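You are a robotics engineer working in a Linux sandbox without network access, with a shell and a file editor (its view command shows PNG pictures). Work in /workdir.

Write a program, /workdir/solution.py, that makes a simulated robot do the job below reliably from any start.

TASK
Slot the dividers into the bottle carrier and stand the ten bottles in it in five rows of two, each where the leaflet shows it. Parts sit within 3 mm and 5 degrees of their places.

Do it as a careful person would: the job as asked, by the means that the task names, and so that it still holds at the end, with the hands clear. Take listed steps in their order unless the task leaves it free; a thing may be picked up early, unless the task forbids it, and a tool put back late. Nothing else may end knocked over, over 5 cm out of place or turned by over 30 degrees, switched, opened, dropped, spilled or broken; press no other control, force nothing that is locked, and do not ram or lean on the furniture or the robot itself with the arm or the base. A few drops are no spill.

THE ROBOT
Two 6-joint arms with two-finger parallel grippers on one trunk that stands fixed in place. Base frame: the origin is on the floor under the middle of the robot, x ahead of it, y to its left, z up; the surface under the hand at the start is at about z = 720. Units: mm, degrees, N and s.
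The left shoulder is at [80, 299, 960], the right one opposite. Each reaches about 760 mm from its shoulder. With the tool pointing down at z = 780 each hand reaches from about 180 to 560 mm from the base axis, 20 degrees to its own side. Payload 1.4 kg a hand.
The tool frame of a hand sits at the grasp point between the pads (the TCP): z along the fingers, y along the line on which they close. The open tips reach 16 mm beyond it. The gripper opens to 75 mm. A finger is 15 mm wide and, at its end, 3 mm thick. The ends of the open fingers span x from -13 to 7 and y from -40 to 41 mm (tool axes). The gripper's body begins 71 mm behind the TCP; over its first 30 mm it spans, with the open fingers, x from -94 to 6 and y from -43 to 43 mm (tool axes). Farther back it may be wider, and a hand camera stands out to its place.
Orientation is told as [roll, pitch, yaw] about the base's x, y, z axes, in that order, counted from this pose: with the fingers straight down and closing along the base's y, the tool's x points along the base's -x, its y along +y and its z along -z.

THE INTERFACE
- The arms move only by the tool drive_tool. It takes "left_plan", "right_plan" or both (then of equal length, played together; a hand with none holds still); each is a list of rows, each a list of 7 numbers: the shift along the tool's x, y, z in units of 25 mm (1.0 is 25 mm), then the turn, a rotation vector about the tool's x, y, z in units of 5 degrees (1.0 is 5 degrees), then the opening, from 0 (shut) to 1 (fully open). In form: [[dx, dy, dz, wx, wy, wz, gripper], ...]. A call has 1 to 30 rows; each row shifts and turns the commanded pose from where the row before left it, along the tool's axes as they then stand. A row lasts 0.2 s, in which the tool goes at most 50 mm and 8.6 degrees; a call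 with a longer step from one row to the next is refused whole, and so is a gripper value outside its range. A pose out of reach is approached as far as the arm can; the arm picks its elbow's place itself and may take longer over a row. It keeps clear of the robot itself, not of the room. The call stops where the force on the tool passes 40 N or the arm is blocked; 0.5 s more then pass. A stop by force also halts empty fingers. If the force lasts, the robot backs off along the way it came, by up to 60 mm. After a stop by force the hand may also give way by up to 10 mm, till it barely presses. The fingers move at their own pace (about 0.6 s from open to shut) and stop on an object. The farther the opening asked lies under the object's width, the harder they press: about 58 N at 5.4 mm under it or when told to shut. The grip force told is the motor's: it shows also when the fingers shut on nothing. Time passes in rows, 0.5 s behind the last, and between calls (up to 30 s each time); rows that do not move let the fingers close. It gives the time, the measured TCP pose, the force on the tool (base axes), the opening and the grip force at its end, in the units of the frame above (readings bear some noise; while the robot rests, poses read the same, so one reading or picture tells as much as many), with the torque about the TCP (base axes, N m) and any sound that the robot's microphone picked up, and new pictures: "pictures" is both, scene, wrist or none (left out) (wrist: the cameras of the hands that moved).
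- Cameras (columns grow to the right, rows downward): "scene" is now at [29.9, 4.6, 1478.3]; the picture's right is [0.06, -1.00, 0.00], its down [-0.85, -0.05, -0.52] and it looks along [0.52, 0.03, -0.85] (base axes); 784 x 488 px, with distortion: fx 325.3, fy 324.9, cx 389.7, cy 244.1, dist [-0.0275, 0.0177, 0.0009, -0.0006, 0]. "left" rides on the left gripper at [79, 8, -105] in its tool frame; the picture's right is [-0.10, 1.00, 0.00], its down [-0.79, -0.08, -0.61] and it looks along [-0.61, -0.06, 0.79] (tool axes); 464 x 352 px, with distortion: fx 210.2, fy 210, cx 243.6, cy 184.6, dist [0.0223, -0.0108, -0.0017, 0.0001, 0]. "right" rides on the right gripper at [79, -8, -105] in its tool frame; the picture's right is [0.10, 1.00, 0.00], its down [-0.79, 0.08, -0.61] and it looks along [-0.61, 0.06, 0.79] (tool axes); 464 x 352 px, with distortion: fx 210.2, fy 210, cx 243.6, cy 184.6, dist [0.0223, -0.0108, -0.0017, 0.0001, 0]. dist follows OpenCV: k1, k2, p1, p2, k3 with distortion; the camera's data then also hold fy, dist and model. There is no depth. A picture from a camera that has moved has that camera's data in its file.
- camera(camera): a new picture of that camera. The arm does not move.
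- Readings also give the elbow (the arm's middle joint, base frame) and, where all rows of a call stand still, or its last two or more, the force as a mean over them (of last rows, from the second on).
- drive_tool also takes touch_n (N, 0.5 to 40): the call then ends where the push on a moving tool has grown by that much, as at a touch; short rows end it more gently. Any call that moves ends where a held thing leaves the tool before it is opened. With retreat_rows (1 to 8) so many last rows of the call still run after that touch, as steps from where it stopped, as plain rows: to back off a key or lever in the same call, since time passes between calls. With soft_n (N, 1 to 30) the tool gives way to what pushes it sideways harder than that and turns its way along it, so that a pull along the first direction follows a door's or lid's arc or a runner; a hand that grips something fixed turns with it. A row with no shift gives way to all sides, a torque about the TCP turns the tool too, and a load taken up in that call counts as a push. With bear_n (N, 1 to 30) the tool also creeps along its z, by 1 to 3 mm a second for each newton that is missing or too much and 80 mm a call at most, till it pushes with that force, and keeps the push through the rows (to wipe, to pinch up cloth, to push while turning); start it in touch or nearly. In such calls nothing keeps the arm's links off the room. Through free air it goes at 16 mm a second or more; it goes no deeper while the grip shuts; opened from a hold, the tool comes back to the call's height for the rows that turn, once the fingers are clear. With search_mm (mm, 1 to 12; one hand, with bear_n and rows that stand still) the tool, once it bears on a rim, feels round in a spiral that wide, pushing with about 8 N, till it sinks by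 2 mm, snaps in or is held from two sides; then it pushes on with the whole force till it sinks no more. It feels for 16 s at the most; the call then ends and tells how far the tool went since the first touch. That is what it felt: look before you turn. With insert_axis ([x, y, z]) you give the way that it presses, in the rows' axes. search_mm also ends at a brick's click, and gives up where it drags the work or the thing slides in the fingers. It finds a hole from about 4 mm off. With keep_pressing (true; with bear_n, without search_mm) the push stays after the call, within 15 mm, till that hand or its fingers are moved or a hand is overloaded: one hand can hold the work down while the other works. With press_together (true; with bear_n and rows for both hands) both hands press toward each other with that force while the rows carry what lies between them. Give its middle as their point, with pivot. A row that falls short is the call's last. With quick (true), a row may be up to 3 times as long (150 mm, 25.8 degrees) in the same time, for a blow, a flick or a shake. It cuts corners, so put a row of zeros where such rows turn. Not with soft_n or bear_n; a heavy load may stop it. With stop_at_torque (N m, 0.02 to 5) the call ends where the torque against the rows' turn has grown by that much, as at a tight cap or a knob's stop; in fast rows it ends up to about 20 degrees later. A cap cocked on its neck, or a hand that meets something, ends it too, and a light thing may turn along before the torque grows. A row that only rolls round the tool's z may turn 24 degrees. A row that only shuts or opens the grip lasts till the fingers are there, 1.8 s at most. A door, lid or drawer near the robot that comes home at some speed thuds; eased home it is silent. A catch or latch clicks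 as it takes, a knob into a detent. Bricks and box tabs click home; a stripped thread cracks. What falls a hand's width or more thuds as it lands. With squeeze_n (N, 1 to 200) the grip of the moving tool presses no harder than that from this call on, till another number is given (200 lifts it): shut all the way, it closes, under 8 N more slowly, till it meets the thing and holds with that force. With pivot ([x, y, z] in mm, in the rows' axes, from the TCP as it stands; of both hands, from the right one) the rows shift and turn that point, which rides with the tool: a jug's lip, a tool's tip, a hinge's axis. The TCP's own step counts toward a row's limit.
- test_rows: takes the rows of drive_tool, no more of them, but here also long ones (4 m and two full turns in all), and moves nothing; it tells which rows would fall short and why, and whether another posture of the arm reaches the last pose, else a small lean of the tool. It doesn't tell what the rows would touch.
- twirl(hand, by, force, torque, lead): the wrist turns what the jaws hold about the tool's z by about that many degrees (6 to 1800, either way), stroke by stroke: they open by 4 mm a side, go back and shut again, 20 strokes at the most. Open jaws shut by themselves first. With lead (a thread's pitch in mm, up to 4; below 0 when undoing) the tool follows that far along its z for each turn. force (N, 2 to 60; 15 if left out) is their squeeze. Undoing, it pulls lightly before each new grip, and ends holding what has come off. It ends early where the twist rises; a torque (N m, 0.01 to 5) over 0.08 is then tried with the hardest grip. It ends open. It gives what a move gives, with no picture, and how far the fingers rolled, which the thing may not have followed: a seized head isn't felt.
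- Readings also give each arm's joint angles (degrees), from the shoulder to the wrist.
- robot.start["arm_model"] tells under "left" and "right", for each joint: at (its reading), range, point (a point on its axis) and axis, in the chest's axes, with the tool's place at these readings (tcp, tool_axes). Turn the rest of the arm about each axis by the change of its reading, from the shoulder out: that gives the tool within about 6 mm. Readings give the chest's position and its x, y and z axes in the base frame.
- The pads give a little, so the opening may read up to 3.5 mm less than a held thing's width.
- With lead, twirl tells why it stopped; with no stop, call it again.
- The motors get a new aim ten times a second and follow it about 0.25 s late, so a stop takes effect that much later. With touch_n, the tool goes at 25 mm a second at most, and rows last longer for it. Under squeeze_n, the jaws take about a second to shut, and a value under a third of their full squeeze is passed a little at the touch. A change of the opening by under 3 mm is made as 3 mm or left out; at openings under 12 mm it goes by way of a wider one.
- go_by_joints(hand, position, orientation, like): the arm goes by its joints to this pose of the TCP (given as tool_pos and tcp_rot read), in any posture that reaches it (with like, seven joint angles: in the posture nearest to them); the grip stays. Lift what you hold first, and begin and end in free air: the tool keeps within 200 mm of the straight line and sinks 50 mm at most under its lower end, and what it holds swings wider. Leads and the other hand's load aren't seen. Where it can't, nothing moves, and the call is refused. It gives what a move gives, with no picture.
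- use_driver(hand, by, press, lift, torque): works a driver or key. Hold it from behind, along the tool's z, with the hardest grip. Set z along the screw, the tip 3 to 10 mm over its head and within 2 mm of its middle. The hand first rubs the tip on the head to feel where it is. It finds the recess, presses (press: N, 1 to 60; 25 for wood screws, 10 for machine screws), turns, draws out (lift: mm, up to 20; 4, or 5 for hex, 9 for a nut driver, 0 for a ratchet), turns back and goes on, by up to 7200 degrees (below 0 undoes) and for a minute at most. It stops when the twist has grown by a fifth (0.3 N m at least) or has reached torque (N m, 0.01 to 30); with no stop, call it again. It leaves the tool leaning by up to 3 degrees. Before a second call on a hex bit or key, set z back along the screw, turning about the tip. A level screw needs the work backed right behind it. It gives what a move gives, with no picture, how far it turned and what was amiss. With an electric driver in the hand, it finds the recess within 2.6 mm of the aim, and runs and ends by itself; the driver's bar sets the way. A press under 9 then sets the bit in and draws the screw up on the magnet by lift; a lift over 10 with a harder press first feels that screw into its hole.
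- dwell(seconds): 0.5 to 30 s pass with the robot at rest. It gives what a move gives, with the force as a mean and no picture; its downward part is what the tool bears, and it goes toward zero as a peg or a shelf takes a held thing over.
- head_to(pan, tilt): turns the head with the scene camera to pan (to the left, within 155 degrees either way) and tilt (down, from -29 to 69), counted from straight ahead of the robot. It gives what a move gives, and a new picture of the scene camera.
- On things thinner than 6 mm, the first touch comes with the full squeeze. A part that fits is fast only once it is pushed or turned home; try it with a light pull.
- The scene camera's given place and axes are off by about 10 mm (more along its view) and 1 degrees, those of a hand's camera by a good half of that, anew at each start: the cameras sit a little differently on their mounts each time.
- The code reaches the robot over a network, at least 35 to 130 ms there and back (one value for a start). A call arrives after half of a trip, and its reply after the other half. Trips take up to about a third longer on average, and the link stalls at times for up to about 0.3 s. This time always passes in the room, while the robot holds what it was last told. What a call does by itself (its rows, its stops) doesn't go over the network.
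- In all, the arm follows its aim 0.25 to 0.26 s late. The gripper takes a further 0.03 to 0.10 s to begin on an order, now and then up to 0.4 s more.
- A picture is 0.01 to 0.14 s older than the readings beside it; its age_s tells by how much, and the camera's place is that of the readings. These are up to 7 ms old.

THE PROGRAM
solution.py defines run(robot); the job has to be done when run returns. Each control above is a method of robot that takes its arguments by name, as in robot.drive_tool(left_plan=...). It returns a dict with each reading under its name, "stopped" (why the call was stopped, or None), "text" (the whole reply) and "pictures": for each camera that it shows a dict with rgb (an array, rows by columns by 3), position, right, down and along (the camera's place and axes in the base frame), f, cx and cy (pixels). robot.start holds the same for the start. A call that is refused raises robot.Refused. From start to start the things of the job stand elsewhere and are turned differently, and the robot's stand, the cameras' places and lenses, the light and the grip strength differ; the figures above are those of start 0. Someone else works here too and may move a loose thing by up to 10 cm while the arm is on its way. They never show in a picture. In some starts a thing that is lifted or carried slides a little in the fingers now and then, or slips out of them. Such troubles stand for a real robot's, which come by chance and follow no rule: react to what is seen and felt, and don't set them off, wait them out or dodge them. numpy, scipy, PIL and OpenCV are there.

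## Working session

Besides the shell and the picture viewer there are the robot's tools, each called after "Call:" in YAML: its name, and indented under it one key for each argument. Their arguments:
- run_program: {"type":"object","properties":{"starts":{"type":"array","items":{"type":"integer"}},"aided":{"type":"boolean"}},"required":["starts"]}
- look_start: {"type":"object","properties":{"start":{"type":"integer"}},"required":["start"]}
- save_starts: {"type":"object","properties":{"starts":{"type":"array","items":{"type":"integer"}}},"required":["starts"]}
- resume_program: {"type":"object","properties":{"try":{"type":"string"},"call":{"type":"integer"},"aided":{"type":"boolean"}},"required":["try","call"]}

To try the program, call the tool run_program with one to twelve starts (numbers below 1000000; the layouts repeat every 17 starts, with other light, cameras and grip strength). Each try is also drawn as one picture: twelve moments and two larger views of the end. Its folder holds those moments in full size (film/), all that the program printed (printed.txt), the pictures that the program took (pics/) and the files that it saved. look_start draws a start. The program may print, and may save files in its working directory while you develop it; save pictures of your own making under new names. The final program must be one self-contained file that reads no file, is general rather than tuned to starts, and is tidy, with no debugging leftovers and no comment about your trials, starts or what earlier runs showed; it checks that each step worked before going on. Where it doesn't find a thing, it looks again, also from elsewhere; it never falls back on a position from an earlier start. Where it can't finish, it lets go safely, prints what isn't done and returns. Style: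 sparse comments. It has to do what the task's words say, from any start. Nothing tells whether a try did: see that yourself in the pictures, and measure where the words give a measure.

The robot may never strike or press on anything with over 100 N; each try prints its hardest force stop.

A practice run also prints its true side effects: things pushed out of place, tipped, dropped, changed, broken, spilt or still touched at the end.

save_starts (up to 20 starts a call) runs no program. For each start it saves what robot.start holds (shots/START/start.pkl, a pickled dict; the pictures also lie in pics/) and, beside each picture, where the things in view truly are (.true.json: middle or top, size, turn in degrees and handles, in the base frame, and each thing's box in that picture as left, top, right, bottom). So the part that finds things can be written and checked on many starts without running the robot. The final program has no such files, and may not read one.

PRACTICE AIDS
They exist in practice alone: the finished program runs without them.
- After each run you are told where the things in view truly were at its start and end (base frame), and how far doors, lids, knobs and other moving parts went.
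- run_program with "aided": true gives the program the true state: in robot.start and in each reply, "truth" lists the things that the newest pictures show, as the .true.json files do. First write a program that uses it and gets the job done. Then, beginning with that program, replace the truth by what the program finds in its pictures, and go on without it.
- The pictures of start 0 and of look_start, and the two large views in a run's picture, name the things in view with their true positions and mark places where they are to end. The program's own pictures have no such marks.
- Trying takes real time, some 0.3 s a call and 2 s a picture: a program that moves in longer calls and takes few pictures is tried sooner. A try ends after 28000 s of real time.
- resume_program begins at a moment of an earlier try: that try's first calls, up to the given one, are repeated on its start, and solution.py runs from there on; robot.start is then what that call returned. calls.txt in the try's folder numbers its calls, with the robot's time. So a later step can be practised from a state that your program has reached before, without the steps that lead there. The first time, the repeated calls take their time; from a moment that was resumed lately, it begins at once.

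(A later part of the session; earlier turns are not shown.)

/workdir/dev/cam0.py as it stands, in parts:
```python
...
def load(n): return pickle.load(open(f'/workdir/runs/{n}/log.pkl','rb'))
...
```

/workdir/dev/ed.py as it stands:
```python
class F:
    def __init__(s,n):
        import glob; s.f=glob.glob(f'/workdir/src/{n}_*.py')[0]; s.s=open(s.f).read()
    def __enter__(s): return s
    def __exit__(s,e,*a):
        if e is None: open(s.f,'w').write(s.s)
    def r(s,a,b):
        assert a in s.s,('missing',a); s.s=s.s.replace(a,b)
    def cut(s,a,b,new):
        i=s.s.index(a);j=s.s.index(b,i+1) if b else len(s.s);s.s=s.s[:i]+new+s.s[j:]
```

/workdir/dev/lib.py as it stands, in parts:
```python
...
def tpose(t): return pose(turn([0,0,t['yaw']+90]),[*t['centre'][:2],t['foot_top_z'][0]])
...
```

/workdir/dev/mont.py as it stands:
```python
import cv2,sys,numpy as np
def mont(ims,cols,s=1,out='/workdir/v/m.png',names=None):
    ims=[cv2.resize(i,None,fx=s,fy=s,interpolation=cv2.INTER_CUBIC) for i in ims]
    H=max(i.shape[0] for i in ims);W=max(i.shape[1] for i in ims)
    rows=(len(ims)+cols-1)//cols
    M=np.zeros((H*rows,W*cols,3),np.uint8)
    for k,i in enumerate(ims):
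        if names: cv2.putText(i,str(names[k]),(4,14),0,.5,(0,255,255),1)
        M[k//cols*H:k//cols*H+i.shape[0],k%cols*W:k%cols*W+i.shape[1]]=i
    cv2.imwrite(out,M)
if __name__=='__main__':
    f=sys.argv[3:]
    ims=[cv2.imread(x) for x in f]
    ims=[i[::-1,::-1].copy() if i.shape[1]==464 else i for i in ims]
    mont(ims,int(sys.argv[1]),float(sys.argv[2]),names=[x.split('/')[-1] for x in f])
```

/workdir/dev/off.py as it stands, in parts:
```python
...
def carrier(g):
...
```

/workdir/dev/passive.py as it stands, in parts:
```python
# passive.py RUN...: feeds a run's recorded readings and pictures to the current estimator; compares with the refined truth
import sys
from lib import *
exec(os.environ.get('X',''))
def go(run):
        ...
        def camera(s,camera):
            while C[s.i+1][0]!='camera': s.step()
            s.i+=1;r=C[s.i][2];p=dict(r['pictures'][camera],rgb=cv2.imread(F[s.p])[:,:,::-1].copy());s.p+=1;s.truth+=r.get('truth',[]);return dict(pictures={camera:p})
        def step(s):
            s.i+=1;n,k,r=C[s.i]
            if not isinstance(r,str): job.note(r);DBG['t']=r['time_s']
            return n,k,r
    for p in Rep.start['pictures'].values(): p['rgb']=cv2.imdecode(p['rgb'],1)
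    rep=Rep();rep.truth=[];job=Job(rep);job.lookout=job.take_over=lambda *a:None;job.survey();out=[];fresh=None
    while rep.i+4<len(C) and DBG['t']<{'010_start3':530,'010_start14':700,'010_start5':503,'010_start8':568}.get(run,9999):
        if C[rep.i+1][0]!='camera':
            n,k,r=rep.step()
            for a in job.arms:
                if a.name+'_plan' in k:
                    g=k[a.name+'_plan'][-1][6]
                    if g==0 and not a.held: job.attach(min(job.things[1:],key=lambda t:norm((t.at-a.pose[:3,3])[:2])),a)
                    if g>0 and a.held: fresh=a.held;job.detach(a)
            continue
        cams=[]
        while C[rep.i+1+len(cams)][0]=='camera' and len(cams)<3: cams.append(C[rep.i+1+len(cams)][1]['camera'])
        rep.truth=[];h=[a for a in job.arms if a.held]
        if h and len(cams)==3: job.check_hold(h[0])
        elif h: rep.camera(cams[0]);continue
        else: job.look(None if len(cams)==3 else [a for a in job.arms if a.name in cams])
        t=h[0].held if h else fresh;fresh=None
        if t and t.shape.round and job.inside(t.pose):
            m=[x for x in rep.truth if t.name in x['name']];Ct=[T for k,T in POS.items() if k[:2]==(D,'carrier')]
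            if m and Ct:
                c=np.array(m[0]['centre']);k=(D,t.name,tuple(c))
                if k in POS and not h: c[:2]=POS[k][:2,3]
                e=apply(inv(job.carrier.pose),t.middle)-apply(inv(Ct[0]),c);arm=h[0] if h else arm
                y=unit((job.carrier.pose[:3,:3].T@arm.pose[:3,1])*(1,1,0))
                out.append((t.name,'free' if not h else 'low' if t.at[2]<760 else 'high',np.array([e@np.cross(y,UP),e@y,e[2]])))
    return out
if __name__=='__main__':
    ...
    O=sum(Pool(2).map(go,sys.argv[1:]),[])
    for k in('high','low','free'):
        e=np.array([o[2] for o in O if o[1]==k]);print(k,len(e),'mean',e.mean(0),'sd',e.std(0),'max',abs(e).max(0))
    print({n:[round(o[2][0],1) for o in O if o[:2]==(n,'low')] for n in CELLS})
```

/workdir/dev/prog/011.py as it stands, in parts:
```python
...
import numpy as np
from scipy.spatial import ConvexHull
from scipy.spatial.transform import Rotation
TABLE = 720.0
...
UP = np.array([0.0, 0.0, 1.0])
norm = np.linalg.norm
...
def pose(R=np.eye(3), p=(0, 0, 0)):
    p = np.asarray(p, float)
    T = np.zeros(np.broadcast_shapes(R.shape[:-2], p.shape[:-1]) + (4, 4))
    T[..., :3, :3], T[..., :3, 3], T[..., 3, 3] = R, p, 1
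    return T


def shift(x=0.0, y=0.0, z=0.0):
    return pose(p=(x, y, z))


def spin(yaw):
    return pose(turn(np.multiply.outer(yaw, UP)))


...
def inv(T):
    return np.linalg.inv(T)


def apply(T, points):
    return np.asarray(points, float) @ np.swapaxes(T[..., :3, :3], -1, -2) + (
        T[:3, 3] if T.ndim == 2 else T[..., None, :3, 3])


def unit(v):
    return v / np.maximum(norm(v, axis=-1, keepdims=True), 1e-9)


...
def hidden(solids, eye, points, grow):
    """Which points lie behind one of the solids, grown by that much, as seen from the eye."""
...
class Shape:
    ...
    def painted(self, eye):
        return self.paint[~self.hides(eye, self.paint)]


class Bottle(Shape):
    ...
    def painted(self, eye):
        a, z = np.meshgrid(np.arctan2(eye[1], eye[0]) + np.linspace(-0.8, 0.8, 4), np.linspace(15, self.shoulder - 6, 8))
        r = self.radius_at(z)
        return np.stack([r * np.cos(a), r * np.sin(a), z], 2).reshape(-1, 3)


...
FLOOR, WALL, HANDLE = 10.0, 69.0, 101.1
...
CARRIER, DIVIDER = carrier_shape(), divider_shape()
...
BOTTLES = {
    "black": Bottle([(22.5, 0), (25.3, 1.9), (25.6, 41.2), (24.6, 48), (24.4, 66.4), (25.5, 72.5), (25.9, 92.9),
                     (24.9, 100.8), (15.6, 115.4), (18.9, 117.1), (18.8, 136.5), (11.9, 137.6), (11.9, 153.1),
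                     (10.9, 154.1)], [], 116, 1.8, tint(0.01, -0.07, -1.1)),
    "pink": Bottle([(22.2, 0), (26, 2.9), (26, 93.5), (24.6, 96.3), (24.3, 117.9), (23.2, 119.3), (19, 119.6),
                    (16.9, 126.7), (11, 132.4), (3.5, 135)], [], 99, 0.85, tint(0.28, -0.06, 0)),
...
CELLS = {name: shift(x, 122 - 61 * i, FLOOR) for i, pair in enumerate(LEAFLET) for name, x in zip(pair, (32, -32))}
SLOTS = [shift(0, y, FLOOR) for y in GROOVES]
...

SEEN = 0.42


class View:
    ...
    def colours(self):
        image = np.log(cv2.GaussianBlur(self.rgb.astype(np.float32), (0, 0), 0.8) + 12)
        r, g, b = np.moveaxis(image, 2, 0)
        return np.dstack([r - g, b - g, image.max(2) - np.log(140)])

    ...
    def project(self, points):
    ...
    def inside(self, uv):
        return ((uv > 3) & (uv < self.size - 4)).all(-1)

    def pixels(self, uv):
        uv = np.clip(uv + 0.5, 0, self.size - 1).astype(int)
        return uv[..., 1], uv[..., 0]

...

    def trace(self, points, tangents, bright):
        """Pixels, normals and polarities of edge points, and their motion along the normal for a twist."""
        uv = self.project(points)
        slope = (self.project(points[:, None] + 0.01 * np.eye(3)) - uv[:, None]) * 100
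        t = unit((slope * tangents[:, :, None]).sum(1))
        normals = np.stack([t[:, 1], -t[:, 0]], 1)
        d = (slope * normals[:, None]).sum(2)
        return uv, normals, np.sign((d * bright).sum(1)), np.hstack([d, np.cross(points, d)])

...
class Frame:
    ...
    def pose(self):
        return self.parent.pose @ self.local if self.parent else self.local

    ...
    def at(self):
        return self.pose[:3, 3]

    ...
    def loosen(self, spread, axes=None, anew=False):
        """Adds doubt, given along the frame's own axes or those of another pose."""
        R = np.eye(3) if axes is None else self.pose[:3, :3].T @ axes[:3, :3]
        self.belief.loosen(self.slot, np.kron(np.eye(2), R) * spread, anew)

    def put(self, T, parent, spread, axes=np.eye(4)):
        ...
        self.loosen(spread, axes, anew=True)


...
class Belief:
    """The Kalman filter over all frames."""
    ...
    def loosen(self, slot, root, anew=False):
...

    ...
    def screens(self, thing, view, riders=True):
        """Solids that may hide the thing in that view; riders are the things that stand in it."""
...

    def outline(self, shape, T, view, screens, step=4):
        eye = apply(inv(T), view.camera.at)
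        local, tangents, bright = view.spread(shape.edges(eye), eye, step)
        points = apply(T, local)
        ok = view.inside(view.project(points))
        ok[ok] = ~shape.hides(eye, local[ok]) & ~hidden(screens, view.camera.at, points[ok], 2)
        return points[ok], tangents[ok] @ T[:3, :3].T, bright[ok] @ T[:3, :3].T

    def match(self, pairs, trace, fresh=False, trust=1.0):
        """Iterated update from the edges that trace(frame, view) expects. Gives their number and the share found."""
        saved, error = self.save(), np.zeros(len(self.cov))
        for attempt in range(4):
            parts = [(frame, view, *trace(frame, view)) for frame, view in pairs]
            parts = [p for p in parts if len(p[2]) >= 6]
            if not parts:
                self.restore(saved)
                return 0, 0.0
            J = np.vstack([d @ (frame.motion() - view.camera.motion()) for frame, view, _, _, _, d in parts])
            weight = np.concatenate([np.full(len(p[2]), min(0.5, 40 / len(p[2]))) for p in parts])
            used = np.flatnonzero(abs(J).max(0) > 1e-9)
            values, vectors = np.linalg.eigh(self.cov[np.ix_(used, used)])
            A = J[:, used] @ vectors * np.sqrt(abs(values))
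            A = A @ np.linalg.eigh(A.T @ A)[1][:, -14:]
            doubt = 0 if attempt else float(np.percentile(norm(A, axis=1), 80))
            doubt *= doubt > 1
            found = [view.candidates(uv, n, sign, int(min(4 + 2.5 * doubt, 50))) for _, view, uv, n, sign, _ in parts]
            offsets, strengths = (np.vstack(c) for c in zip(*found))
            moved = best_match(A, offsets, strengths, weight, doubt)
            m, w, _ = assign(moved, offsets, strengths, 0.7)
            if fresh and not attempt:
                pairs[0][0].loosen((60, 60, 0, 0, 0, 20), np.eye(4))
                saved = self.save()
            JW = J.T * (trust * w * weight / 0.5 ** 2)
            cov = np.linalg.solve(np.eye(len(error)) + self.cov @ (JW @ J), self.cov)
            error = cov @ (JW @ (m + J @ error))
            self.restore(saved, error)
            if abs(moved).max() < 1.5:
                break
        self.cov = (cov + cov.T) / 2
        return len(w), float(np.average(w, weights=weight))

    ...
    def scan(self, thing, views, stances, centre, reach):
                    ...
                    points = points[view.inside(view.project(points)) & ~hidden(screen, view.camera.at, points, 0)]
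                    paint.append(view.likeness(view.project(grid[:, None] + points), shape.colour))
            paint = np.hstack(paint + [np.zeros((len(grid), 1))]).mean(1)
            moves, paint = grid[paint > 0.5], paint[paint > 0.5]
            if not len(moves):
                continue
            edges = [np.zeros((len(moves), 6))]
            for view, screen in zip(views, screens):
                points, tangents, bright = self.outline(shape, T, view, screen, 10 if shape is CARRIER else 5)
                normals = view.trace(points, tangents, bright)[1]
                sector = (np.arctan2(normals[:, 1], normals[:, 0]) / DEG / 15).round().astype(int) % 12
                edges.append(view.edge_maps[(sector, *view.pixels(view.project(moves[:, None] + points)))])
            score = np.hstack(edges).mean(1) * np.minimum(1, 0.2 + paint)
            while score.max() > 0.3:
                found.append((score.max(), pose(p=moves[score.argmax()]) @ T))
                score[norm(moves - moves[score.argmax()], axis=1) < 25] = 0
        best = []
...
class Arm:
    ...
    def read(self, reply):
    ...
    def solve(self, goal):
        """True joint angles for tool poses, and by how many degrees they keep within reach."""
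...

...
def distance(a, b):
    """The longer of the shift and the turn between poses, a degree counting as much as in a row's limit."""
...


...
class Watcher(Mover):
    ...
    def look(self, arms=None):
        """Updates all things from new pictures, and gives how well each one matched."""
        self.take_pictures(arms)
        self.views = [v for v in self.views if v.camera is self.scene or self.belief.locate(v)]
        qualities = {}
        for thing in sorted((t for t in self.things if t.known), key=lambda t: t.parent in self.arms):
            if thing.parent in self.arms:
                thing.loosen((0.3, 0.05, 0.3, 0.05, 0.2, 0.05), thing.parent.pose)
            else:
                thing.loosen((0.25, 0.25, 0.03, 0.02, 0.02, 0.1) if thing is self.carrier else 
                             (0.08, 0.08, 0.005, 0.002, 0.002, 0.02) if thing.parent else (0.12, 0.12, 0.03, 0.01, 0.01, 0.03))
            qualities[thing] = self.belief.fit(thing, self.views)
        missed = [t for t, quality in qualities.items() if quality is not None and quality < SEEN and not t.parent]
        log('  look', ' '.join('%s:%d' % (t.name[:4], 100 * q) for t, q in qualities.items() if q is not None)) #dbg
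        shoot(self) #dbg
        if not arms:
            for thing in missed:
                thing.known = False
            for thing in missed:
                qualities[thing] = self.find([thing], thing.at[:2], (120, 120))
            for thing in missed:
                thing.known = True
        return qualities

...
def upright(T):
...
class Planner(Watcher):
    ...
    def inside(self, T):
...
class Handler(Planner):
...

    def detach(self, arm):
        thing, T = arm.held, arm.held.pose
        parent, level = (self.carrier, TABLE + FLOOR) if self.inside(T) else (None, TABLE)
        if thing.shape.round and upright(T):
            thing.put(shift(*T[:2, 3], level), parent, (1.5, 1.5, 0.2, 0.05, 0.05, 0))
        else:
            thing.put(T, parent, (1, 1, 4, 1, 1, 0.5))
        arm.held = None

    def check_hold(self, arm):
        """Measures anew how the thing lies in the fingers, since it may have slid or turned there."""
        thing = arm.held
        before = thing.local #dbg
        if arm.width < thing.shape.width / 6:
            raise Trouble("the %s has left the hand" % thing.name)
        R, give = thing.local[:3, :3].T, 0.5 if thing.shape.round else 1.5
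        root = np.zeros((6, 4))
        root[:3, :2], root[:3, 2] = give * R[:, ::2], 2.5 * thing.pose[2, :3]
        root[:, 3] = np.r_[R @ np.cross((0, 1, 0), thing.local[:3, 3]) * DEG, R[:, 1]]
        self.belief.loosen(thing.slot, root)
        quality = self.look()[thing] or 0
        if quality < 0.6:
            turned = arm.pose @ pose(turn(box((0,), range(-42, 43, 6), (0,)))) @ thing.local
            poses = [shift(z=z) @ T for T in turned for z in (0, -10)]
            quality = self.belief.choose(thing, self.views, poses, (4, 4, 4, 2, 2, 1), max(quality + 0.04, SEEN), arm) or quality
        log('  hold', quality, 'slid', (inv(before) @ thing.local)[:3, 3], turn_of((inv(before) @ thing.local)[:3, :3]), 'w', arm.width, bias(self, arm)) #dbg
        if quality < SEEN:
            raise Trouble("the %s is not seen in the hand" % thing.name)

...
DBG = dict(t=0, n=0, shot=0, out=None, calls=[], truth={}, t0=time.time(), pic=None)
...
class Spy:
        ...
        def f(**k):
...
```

View /workdir/v/m.png

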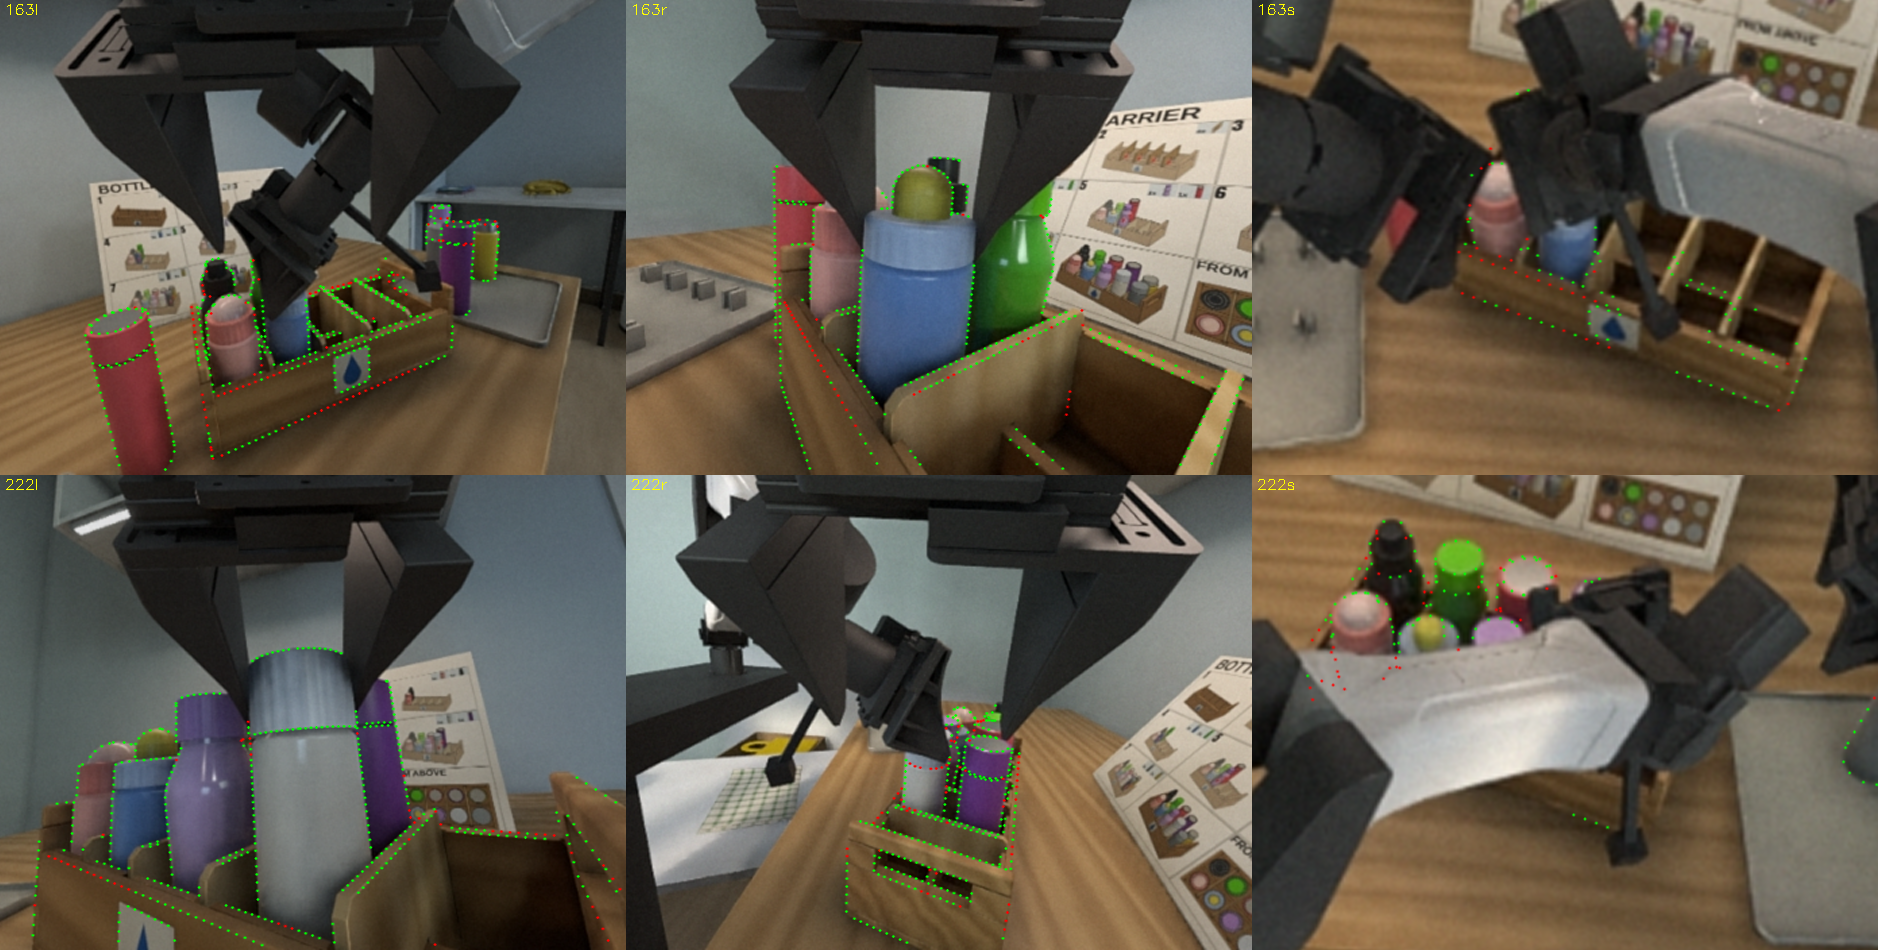

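```bash
cd /workdir/dev; cat > _e.py <<'EOF'
from ed import F
with F('c') as f:
    f.r('''    def trace(self, points, tangents, bright):
        """Pixels, normals and polarities of edge points, and their motion along the normal for a twist."""''','''    def trace(self, points, tangents, bright, swell=0):
        """Pixels, normals and polarities of edge points, and their motion along the normal for a twist and a swell."""''')
    f.r('''np.hstack([d, np.cross(points, d)])''','''np.c_[d, np.cross(points, d), (d * swell).sum(1)]''')
    f.r('''J = np.vstack([d @ (frame''','''J = np.vstack([d[:, :6] @ (frame''')
    f.r('''            JW = J.T * (trust * w * weight / 0.5 ** 2)
''','''            swells = block_diag(*(p[5][:, 6:] for p in parts))
            JW, SW = (M.T * (trust * w * weight / 0.5 ** 2) for M in (J, swells))
            JW -= JW @ swells @ np.linalg.solve(np.eye(len(parts)) + SW @ swells, SW)
''')
    f.r('''    def outline(self, shape, T, view, screens, step=4):
''','''    def outline(self, shape, T, view, screens, step=4):
        """The edge points in sight. Shading makes a round thing look thicker or thinner: that is its swell."""
''')
    f.r('''        return points[ok], tangents[ok] @ T[:3, :3].T, bright[ok] @ T[:3, :3].T''','''        swell = SWELL * shape.round * unit(local * (1, 1, 0))
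        return points[ok], *(v[ok] @ T[:3, :3].T for v in (tangents, bright, swell))''')
    f.r('''points, tangents, bright = self.outline(''','''points, tangents, bright, _ = self.outline(''')
    f.r('SEEN = 0.42\n','SEEN, SWELL = 0.42, 0.8\n')
with F('a') as f: f.r('from scipy.spatial import C','from scipy.linalg import block_diag\nfrom scipy.spatial import C')
s=open('passive.py').read()
s=s.replace("{'010_start3'","{'011_start0':965,'011_start3':500,'010_start3'")
a=s.index("            m=[x for x in rep.truth");b=s.index("    return out")
s=s[:a]+'''            arm=h[0] if h else arm;rec(t,'free' if not h else 'low' if t.at[2]<745 else 'high',unit((job.carrier.pose[:3,:3].T@arm.pose[:3,1])*(1,1,0)))
    for t in job.things[1:]:
        if t.parent is job.carrier: rec(t,'end' if t.shape.round else 'div',np.array([0,1.,0]))
'''+s[b:]
s=s.replace("    while rep.i+4<len","""    def rec(t,kind,y):
        c=[x for x in rep.truth if x['name']=='bottle carrier']
        if not c: return
        Ct=tpose(c[0]);Ct[2,3]=720;me=apply(inv(job.carrier.pose),t.middle)
        E=[me-apply(inv(Ct),x['centre']) for x in rep.truth if t.name in x['name']]
        if E: e=min(E,key=norm);out.append((t.name,kind,np.array([e@np.cross(y,UP),e@y,e[2]]),run)) if norm(e)<15 else 0
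    while rep.i+4<len""")
s=s.replace("for k in('high','low','free'):","for k in('high','low','free','end','div'):")
s=s[:s.index("    print({n:")]+"""    for k in('low','free','end'): print(k,{n:np.mean([o[2][:2] for o in O if o[:2]==(n,k)],0).round(1).tolist() for n in CELLS})
    pickle.dump(O,open('/tmp/passive.pkl','wb'))
"""
open('passive.py','w').write(s)
EOF
python _e.py; time X='SWELL=0' python passive.py 011_start0 011_start11;  X='SWELL=0.8' python passive.py 011_start0 011_start11
```

```text
high 124 mean [ 0.31  0.03 -0.2 ] sd [0.59 0.74 1.1 ] max [ 1.59  1.71 10.47]
low 91 mean [ 0.62 -0.18 -0.35] sd [0.97 0.51 0.37] max [5.66 1.31 1.31]
free 27 mean [ 0.38 -0.15 -0.23] sd [0.46 0.53 0.35] max [1.08 1.35 1.09]
end 20 mean [ 0.37  0.17 -0.36] sd [0.59 0.71 0.33] max [1.12 1.43 1.14]
div 8 mean [0.55 2.31 0.06] sd [0.25 2.73 1.44] max [0.96 9.4  3.87]
low {'black': [0.4, -0.2], 'pink': [0.6, 0.6], 'green': [0.8, -0.3], 'blue': [1.7, -0.3], 'coral': [0.1, -0.3], 'lilac': [0.8, -0.3], 'purple': [0.5, -0.2], 'white': [0.9, 0.3], 'yellow': [-0.0, -0.7], 'grey': [0.7, -0.3]}
free {'black': [0.3, -0.3], 'pink': [0.6, 0.4], 'green': [0.1, -0.3], 'blue': [0.6, -0.3], 'coral': [0.2, -0.6], 'lilac': [0.3, 0.1], 'purple': [0.9, -0.2], 'white': [0.8, 0.5], 'yellow': [-0.1, -0.7], 'grey': [0.2, 0.0]}
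end {'black': [0.0, -0.1], 'pink': [0.8, 0.6], 'green': [-0.3, 0.2], 'blue': [1.1, 0.8], 'coral': [0.0, -0.1], 'lilac': [0.2, -0.0], 'purple': [0.5, 0.2], 'white': [0.8, 0.4], 'yellow': [0.4, -0.5], 'grey': [0.1, 0.1]}
high 124 mean [ 0.31  0.03 -0.2 ] sd [0.59 0.74 1.1 ] max [ 1.59  1.71 10.47]
low 91 mean [ 0.62 -0.18 -0.35] sd [0.97 0.51 0.37] max [5.66 1.31 1.31]
free 27 mean [ 0.38 -0.15 -0.23] sd [0.46 0.53 0.35] max [1.08 1.35 1.09]
end 20 mean [ 0.37  0.17 -0.36] sd [0.59 0.71 0.33] max [1.12 1.43 1.14]
div 8 mean [0.55 2.31 0.06] sd [0.25 2.73 1.44] max [0.96 9.4  3.87]
low {'black': [0.4, -0.2], 'pink': [0.6, 0.6], 'green': [0.8, -0.3], 'blue': [1.7, -0.3], 'coral': [0.1, -0.3], 'lilac': [0.8, -0.3], 'purple': [0.5, -0.2], 'white': [0.9, 0.3], 'yellow': [-0.0, -0.7], 'grey': [0.7, -0.3]}
free {'black': [0.3, -0.3], 'pink': [0.6, 0.4], 'green': [0.1, -0.3], 'blue': [0.6, -0.3], 'coral': [0.2, -0.6], 'lilac': [0.3, 0.1], 'purple': [0.9, -0.2], 'white': [0.8, 0.5], 'yellow': [-0.1, -0.7], 'grey': [0.2, 0.0]}
end {'black': [0.0, -0.1], 'pink': [0.8, 0.6], 'green': [-0.3, 0.2], 'blue': [1.1, 0.8], 'coral': [0.0, -0.1], 'lilac': [0.2, -0.0], 'purple': [0.5, 0.2], 'white': [0.8, 0.4], 'yellow': [0.4, -0.5], 'grey': [0.1, 0.1]}
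real	1m55.141s
user	3m37.504s
sys	0m4.182s
```

```bash
cd /workdir/dev; cat > _e.py <<'EOF'
from ed import F
with F('f') as f:
    f.cut('''            else:
                thing.loosen((0.25''','''            qualities[thing] = self.belief.fit''','''            elif thing is self.carrier:
                thing.loosen((0.25, 0.25, 0, 0, 0, 0.1))
            elif not thing.parent:
                thing.loosen((0.12, 0.12, 0.03, 0.01, 0.01, 0.03))
            elif thing.shape.round:
                thing.loosen((0.08, 0.08, 0, 0, 0, 0))
''')
with F('h') as f:
    f.cut('    def detach(self, arm):','    def check_hold','''    def detach(self, arm):
        """The thing settles: a bottle on its foot, a divider down its grooves."""
        thing, T, arm.held = arm.held, arm.held.pose, None
        parent, level = (self.carrier, TABLE + FLOOR) if self.inside(T) else (None, TABLE)
        seats = self.carrier.pose @ np.array([slot @ S for slot in SLOTS for S in spin(DIVIDER.spins)])
        if thing.shape.round and upright(T):
            thing.put(shift(*T[:2, 3], level), parent, (1.5, 1.5, 0.2, 0.05, 0.05, 0))
        elif not thing.shape.round and distance(seats, T).min() < 30:
            thing.put(seats[distance(seats, T).argmin()], parent, (0.6, 0.5, 3, 0.5, 0.5, 0.3))
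        else:
            thing.put(T, parent, (4, 4, 4, 3, 3, 3))

''')
s=open('passive.py').read()
s=s.replace("exec(os.environ.get('X',''))","import lib;exec(os.environ.get('X',''),vars(lib))")
open('passive.py','w').write(s)
EOF
python _e.py; for x in 0.8 3; do X="SWELL=$x" python passive.py 011_start0 011_start11 011_start14 011_start3; done
```

```text
high 171 mean [ 0.3  -0.09 -0.26] sd [0.57 0.77 0.99] max [ 1.65  2.   10.96]
low 129 mean [ 0.45 -0.19 -0.32] sd [0.71 0.59 0.39] max [2.02 1.7  1.34]
free 39 mean [ 0.4  -0.19 -0.32] sd [0.46 0.57 0.33] max [1.   1.88 1.04]
end 31 mean [ 0.39  0.23 -0.38] sd [0.6  0.58 0.34] max [2.09 1.35 1.07]
div 16 mean [-0.24  0.63 -0.34] sd [1.76 0.66 0.7 ] max [6.72 1.64 2.34]
low {'black': [0.0, 0.1], 'pink': [0.0, 0.6], 'green': [0.8, -0.2], 'blue': [0.8, -0.3], 'coral': [0.1, -0.1], 'lilac': [0.7, -0.4], 'purple': [0.5, -0.3], 'white': [1.0, -0.1], 'yellow': [0.1, -0.9], 'grey': [0.9, -0.5]}
free {'black': [-0.0, 0.1], 'pink': [0.5, 0.3], 'green': [0.3, -0.2], 'blue': [0.5, -0.3], 'coral': [0.3, -0.3], 'lilac': [0.3, -0.0], 'purple': [0.5, -0.3], 'white': [0.8, 0.0], 'yellow': [0.2, -0.8], 'grey': [0.6, -0.6]}
end {'black': [-0.1, 0.2], 'pink': [0.7, 0.5], 'green': [-0.2, 0.4], 'blue': [0.7, 0.4], 'coral': [0.0, -0.0], 'lilac': [0.1, 0.1], 'purple': [0.5, 0.3], 'white': [0.9, 0.3], 'yellow': [0.7, -0.1], 'grey': [0.8, 0.2]}
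high 171 mean [ 0.28 -0.07 -0.28] sd [0.58 0.78 0.99] max [ 1.61  2.18 10.97]
low 129 mean [ 0.49 -0.2  -0.32] sd [0.81 0.58 0.4 ] max [2.69 1.68 1.34]
free 39 mean [ 0.39 -0.19 -0.32] sd [0.47 0.59 0.34] max [0.99 1.89 1.07]
end 31 mean [ 0.36  0.22 -0.38] sd [0.64 0.6  0.33] max [2.12 1.42 1.06]
div 16 mean [ 0.1   0.55 -0.36] sd [0.63 0.61 0.58] max [1.14 1.55 1.86]
low {'black': [0.1, 0.1], 'pink': [0.0, 0.6], 'green': [1.5, -0.2], 'blue': [0.8, -0.3], 'coral': [0.2, -0.0], 'lilac': [0.6, -0.4], 'purple': [0.5, -0.3], 'white': [0.9, -0.2], 'yellow': [-0.1, -0.9], 'grey': [0.9, -0.5]}
free {'black': [-0.0, 0.2], 'pink': [0.5, 0.3], 'green': [0.2, -0.2], 'blue': [0.5, -0.3], 'coral': [0.3, -0.3], 'lilac': [0.3, -0.0], 'purple': [0.5, -0.3], 'white': [0.8, -0.0], 'yellow': [0.2, -0.8], 'grey': [0.6, -0.6]}
end {'black': [-0.2, 0.1], 'pink': [0.7, 0.5], 'green': [-0.3, 0.4], 'blue': [0.7, 0.4], 'coral': [-0.1, -0.1], 'lilac': [0.1, 0.1], 'purple': [0.4, 0.3], 'white': [0.9, 0.3], 'yellow': [0.7, -0.1], 'grey': [0.9, 0.2]}
```

```bash
cd /workdir/dev; python - <<'EOF'
import pickle,numpy as np
for i,o in enumerate(pickle.load(open('/tmp/passive.pkl','rb'))):
    if abs(o[2]).max()>2: print(i,o[0],o[1],o[2].round(1),o[3])
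EOF
awk '$1>=843 && $1<=877' ../runs/011_start0/out.txt | grep -vE "locate|look" | cut -c1-150 | sed 's/slid.*BIAS/B/'; awk '$1>=335 && $1<=357' ../runs/011_start11/out.txt | grep -E "hold|shot|look|land" | cut -c1-150 | sed 's/slid.*BIAS/B/' | tail -12
```

```text
1 black high [ 0.2 -1.8 -2.4] 011_start0
26 green low [ 2.4 -0.2  0.1] 011_start0
27 green low [ 2.7 -0.5 -0.4] 011_start0
28 green low [ 2.7 -0.5 -0.3] 011_start0
135 black high [ 0.2  0.9 11. ] 011_start11
353 grey high [ 0.5 -2.  -0.7] 011_start14
367 grey end [ 2.1 -0.  -0.8] 011_start14
373 black high [-1.1  2.2 -0.4] 011_start3
843.2    follow right 6 yellow short [ 0.   -0.62  0.11 -0.95  0.   -0.  ] way [ 0 -1 -1  1  0  0] err [-1.83  0.29  0.26]
843.2   shot 213 call 912
843.2   hold 0.76 slid [ 2.71 -0.03  3.27] [ 0.62  2.91 -0.  ] w 41.1 
843.2   observer left [ 244.2   -26.12 1050.26] across -0.83 seen 0.26
843.2   travel left room [58.8 60. ] via [474.3  -77.64 951.43] [ 371.85  -60.08 1016.85] [ 371.85  -60.08 1016.85] lack 0.0 0.0 0.0
845.9    follow left 6 None short [-0.46  2.93  4.07 -4.47 -1.47 -2.29] way [ 1 -1  1  1  1  1] err [-1.19  0.13 -5.69]
845.9   travel right room [34.12 13.74] via [ 402.   -392.55  992.61] [ 627.86 -104.59  949.19] [ 627.86 -104.59  949.19] lack 0.0 0.0 0.0
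851.4    follow right 22 yellow short [-0.09 -0.09  0.76 -0.23 -0.01 -0.4 ] way [ 1  1 -1 -1 -1 -1] err [-2.54  0.29 -5.76]
851.4   shot 214 call 917
851.4   hold 0.7 B yellow 99 3.1 -1.9 1.0
851.4 STAND yellow
851.4    steer [3.33 3.8  5.56 1.07 1.68 0.07]
853.8     nudge [1.04 0.   0.   0.   2.72 1.59] got [ 1.16 -0.01 -0.03  0.08  2.78  1.61] urge [0. 0. 0. 0. 0. 0.]
853.8   shot 215 call 921
853.8   hold 0.71 B yellow 98 2.6 -2.3 1.9
853.8    steer [ 1.33 -2.37  6.68  0.1   0.06  1.95]
855.6     nudge [ 0.   -0.56  0.    0.    0.37  0.  ] got [ 0.01 -0.77 -0.03 -0.    0.56  0.01] urge [0. 0. 0. 0. 0. 0.]
855.6   shot 216 call 925
855.6   hold 0.69 B yellow 106 2.4 -2.5 1.8
855.6    steer [ 0.71  0.64 -1.2   0.67  0.3   2.53]
859.1    follow right 11 yellow short [ 0.1   0.29 -0.91 -0.26  0.25 -0.4 ] way [-1  1  1 -1 -1 -1] err [-2.86 -0.41 -2.65]
859.1   shot 217 call 929
859.1   hold 0.69 B yellow 38 4.1 -1.1 1.3
859.1    steer [ 2.82 -2.09  3.29  0.32 -1.37 -0.03]
860.9     nudge [ 0.    0.    0.   -1.08  0.56  0.98] got [ 0.03  0.01 -0.08 -1.37  0.6   0.95] urge [0. 0. 0. 0. 0. 0.]
860.9   shot 218 call 933
860.9   hold 0.67 B yellow 43 3.3 -1.1 1.4
860.9    steer [-1.35  0.86 -1.81  0.41 -0.61  0.76]
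863.6    follow right 7 yellow short [ 0.12  0.17 -0.69 -0.43  0.41  0.19] way [-1  1  1 -1 -1  1] err [-1.73 -0.26 -1.55]
863.6   shot 219 call 937
863.6   hold 0.65 B yellow 4 3.7 -1.1 1.5
863.6    steer [ 3.47 -1.86  0.58 -0.14 -0.63  0.16]
865.4     nudge [ 0.    0.48  0.   -1.58  0.    0.22] got [-0.03  0.21  0.   -1.4  -0.05  0.31] urge [0. 0. 0. 0. 0. 0.]
865.4   shot 220 call 941
865.4   hold 0.72 B yellow 6 2.9 -0.9 1.4
865.4    steer [ 1.31 -0.83 -2.28  0.11  0.1   0.25]
867.1     nudge [ 0.    0.42  0.   -0.57  0.    0.  ] got [-0.01  0.55  0.01 -0.8  -0.03 -0.02] urge [0. 0. 0. 0. 0. 0.]
867.1   shot 221 call 945
867.1   hold 0.69 B yellow 3 2.3 -0.5 0.8
867.1    steer [-0.26  0.43  1.32  0.49  0.73  0.24]
869.1    land 2.97 left [1.69 0.13 2.98]
870.7    land 2.77 left [ 2.86 -0.79  3.26]
872.2    land 3.0 left [5.13 2.14 3.48]
876.1    follow right 6 None short [-0.   -0.48  0.23 -0.4   0.    0.  ] way [ 0 -1 -1  1  0  0] err [-1.36  0.46  1.93]
876.1   shot 222 call 954
876.1 STOOD yellow [ 3.01  1.12 -0.02] 0.13 true [1.47 1.93 0.45] tilt 0 abs [-4.67  3.94 -0.23]
876.1 STEP yellow bottle 3 3.21
876.1 PICK yellow [639.34 -93.07 730.16] right merit 18.22 at [ -1.03  -2.82 116.08] tilt 70.0
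876.1   travel right room [11.92 12.8 ] via [ 628.79 -101.94  884.24] [ 661.61 -161.87  931.38] [638.31 -95.86 881.38] lack 0.0 0.0 0.0
340.4   look carr:68 blue:75 cora:78 lila:69 purp:71 yell:75 divi:81 divi:85 divi:81 divi:84 blac:56
340.4   shot 77 call 332
340.4   hold 0.57 B black 43 0.6 -0.5 -0.7
344.6   look carr:73 gree:28 blue:77 cora:80 lila:70 purp:68 whit:82 yell:75 grey:63 divi:82 divi:79 divi:82 blac:50
344.6   shot 78 call 336
344.6   hold 0.51 B black 6 0.1 -0.7 -0.7
348.0   look carr:73 gree:32 blue:78 cora:80 lila:69 purp:67 whit:83 yell:75 grey:66 divi:82 divi:80 divi:83 blac:54
348.0   shot 79 call 340
348.0   hold 0.55 B black 7 0.7 -0.8 -0.7
351.7    land 7.22 left [-0.04  0.56 -0.4 ]
356.1   look carr:69 blac:39 blue:75 cora:75 lila:68 purp:67 whit:82 yell:75 divi:82 divi:85 divi:82 divi:84
356.1   shot 80 call 347
```

```bash
cd /workdir/dev; (python replay.py 011_start11 80 1.35; cp ../v/m.png /tmp/a.png) ; python replay.py 011_start0 221 1.35; python - <<'EOF'
import cv2,numpy as np
a=cv2.imread('/tmp/a.png');b=cv2.imread('/workdir/v/m.png');cv2.imwrite('/workdir/v/m.png',np.vstack([a,b]))
EOF
```

```text
(no output)
```

View /workdir/v/m.png

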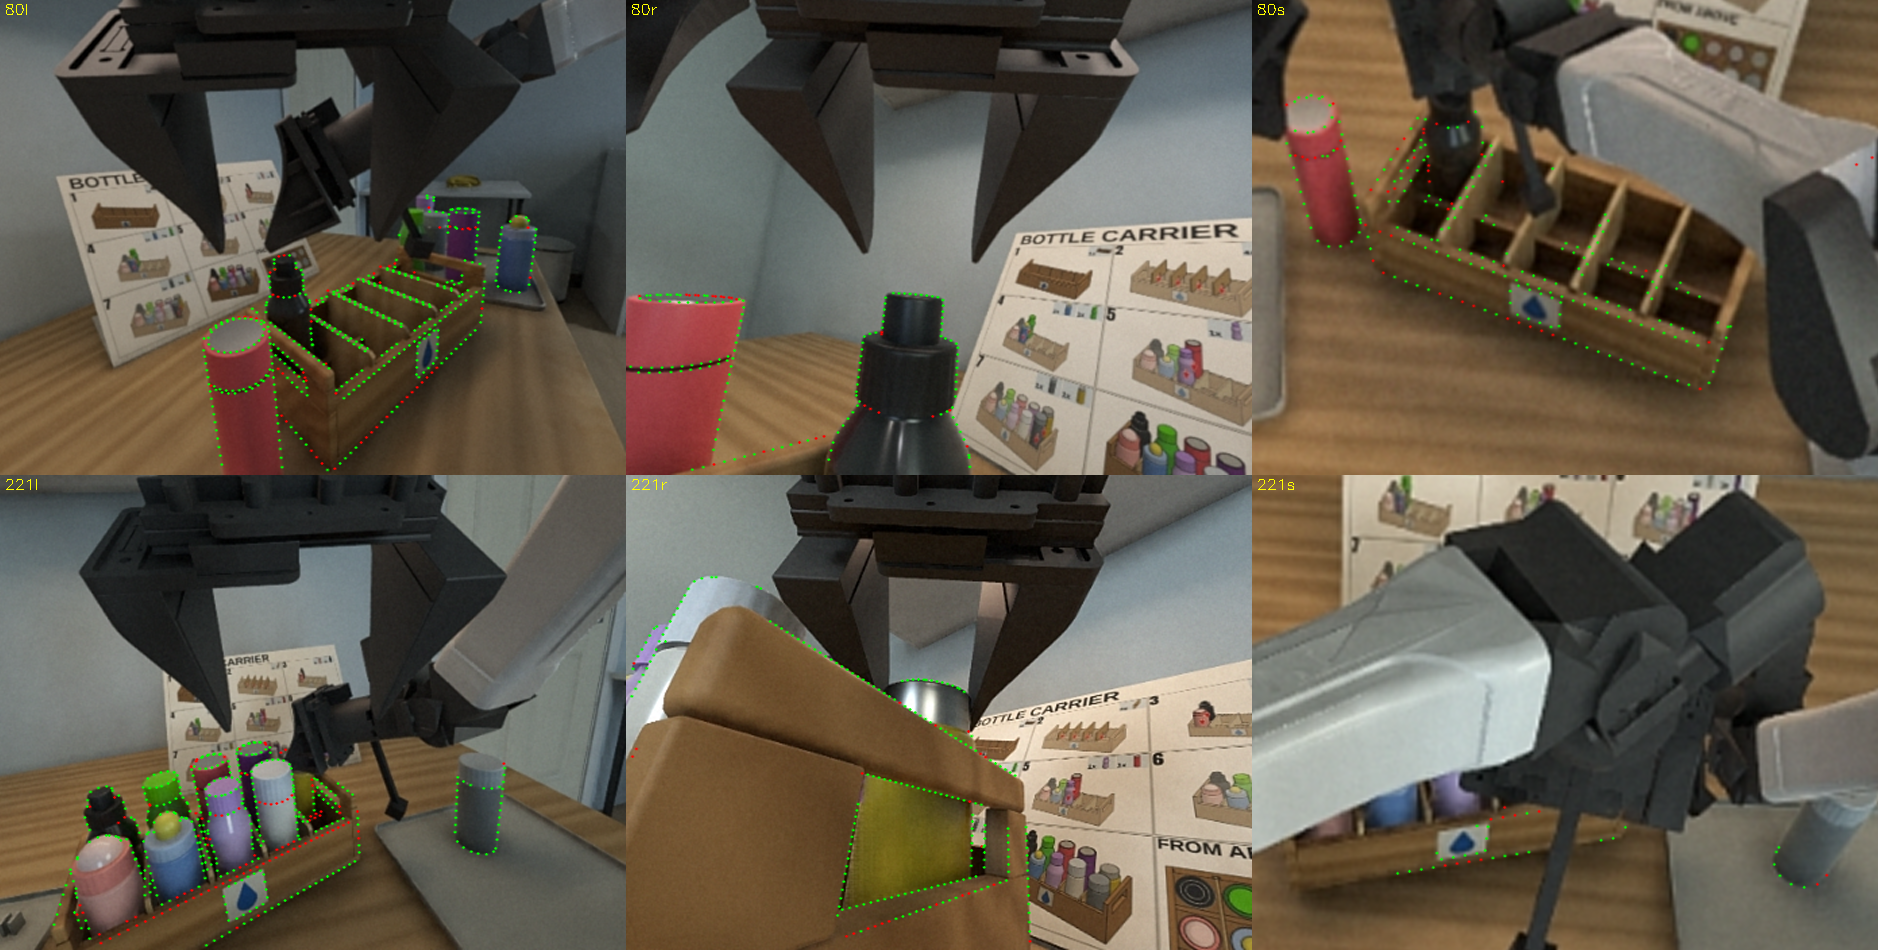

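```bash
cd /workdir/dev; cat > col.py <<'EOF'
import passive,lib
from lib import *
REC=[]
def cs(self,thing,views):
    for v in views:
        p=apply(thing.pose,thing.shape.painted(apply(inv(thing.pose),v.camera.at)));uv=v.project(p)
        ok=v.inside(uv)&~hidden(self.screens(thing,v),v.camera.at,p,2)
        if ok.sum()>3 and DBG['t']>25 and thing.known: REC.append((thing.name,v.colours[v.pixels(uv[ok])]))
    return old(self,thing,views)
old=Belief.colour_share;Belief.colour_share=cs
def go(r): REC.clear();passive.go(r);return [(r,*x) for x in REC]
from multiprocessing import Pool
O=sum(Pool(2).map(go,sys.argv[1:]),[]);pickle.dump(O,open('/tmp/col.pkl','wb'))
for n,s in dict(BOTTLES,divider=DIVIDER,carrier=CARRIER).items():
    c=np.vstack([o[2] for o in O if o[1]==n]);L=[np.mean(1/(1+((((o[2]-s.colour[0])/s.colour[1])**2).sum(1)/9)**2)) for o in O if o[1]==n]
    print(n,np.array(s.colour[0]),'p10/50/90',*np.percentile(c,[10,50,90],axis=0).T,'like',np.percentile(L,[3,20,50]))
EOF
python col.py 011_start0 011_start11 011_start14 011_start3 010_start5 010_start8
```

```text
black [ 0.01 -0.07 -1.1 ] p10/50/90 [-0.05  0.1   0.27] [-0.41 -0.15 -0.01] [-1.53 -1.17 -0.35] like [0.03 0.2  0.42]
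pink [ 0.28 -0.06  0.  ] p10/50/90 [0.23 0.3  0.44] [-0.13 -0.06 -0.02] [-0.34  0.01  0.27] like [0.72 0.86 0.93]
green [-0.42 -0.93 -0.55] p10/50/90 [-0.64 -0.45 -0.04] [-1.17 -0.96 -0.47] [-0.84 -0.41  0.14] like [0.04 0.45 0.8 ]
blue [-0.22  0.24 -0.25] p10/50/90 [-0.29 -0.21 -0.11] [0.15 0.25 0.32] [-0.57 -0.28  0.07] like [0.72 0.87 0.94]
coral [0.78 0.01 0.  ] p10/50/90 [0.67 0.77 0.85] [-0.08  0.03  0.1 ] [-0.39 -0.03  0.22] like [0.48 0.77 0.91]
lilac [ 0.12  0.14 -0.35] p10/50/90 [0.05 0.12 0.17] [0.09 0.16 0.25] [-0.64 -0.34  0.01] like [0.58 0.83 0.93]
purple [ 0.5   0.58 -0.55] p10/50/90 [0.38 0.5  0.57] [0.43 0.59 0.71] [-0.8  -0.53 -0.22] like [0.68 0.9  0.97]
white [ 0.   -0.04 -0.05] p10/50/90 [-0.08 -0.01  0.1 ] [-0.12 -0.02  0.06] [-0.36  0.05  0.32] like [0.41 0.73 0.85]
yellow [ 0.08 -0.83 -0.25] p10/50/90 [0.03 0.08 0.15] [-1.06 -0.86 -0.55] [-0.61 -0.27  0.07] like [0.61 0.84 0.94]
grey [-0.07  0.03 -0.55] p10/50/90 [-0.12 -0.07  0.01] [-0.07  0.02  0.08] [-0.86 -0.55 -0.17] like [0.57 0.86 0.94]
divider [ 0.22 -0.38 -0.1 ] p10/50/90 [0.15 0.21 0.26] [-0.45 -0.36 -0.29] [-0.54 -0.16  0.18] like [0.69 0.92 0.97]
carrier [ 0.28 -0.4   0.  ] p10/50/90 [0.24 0.28 0.33] [-0.45 -0.39 -0.33] [-0.47 -0.01  0.23] like [0.81 0.95 0.99]
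```

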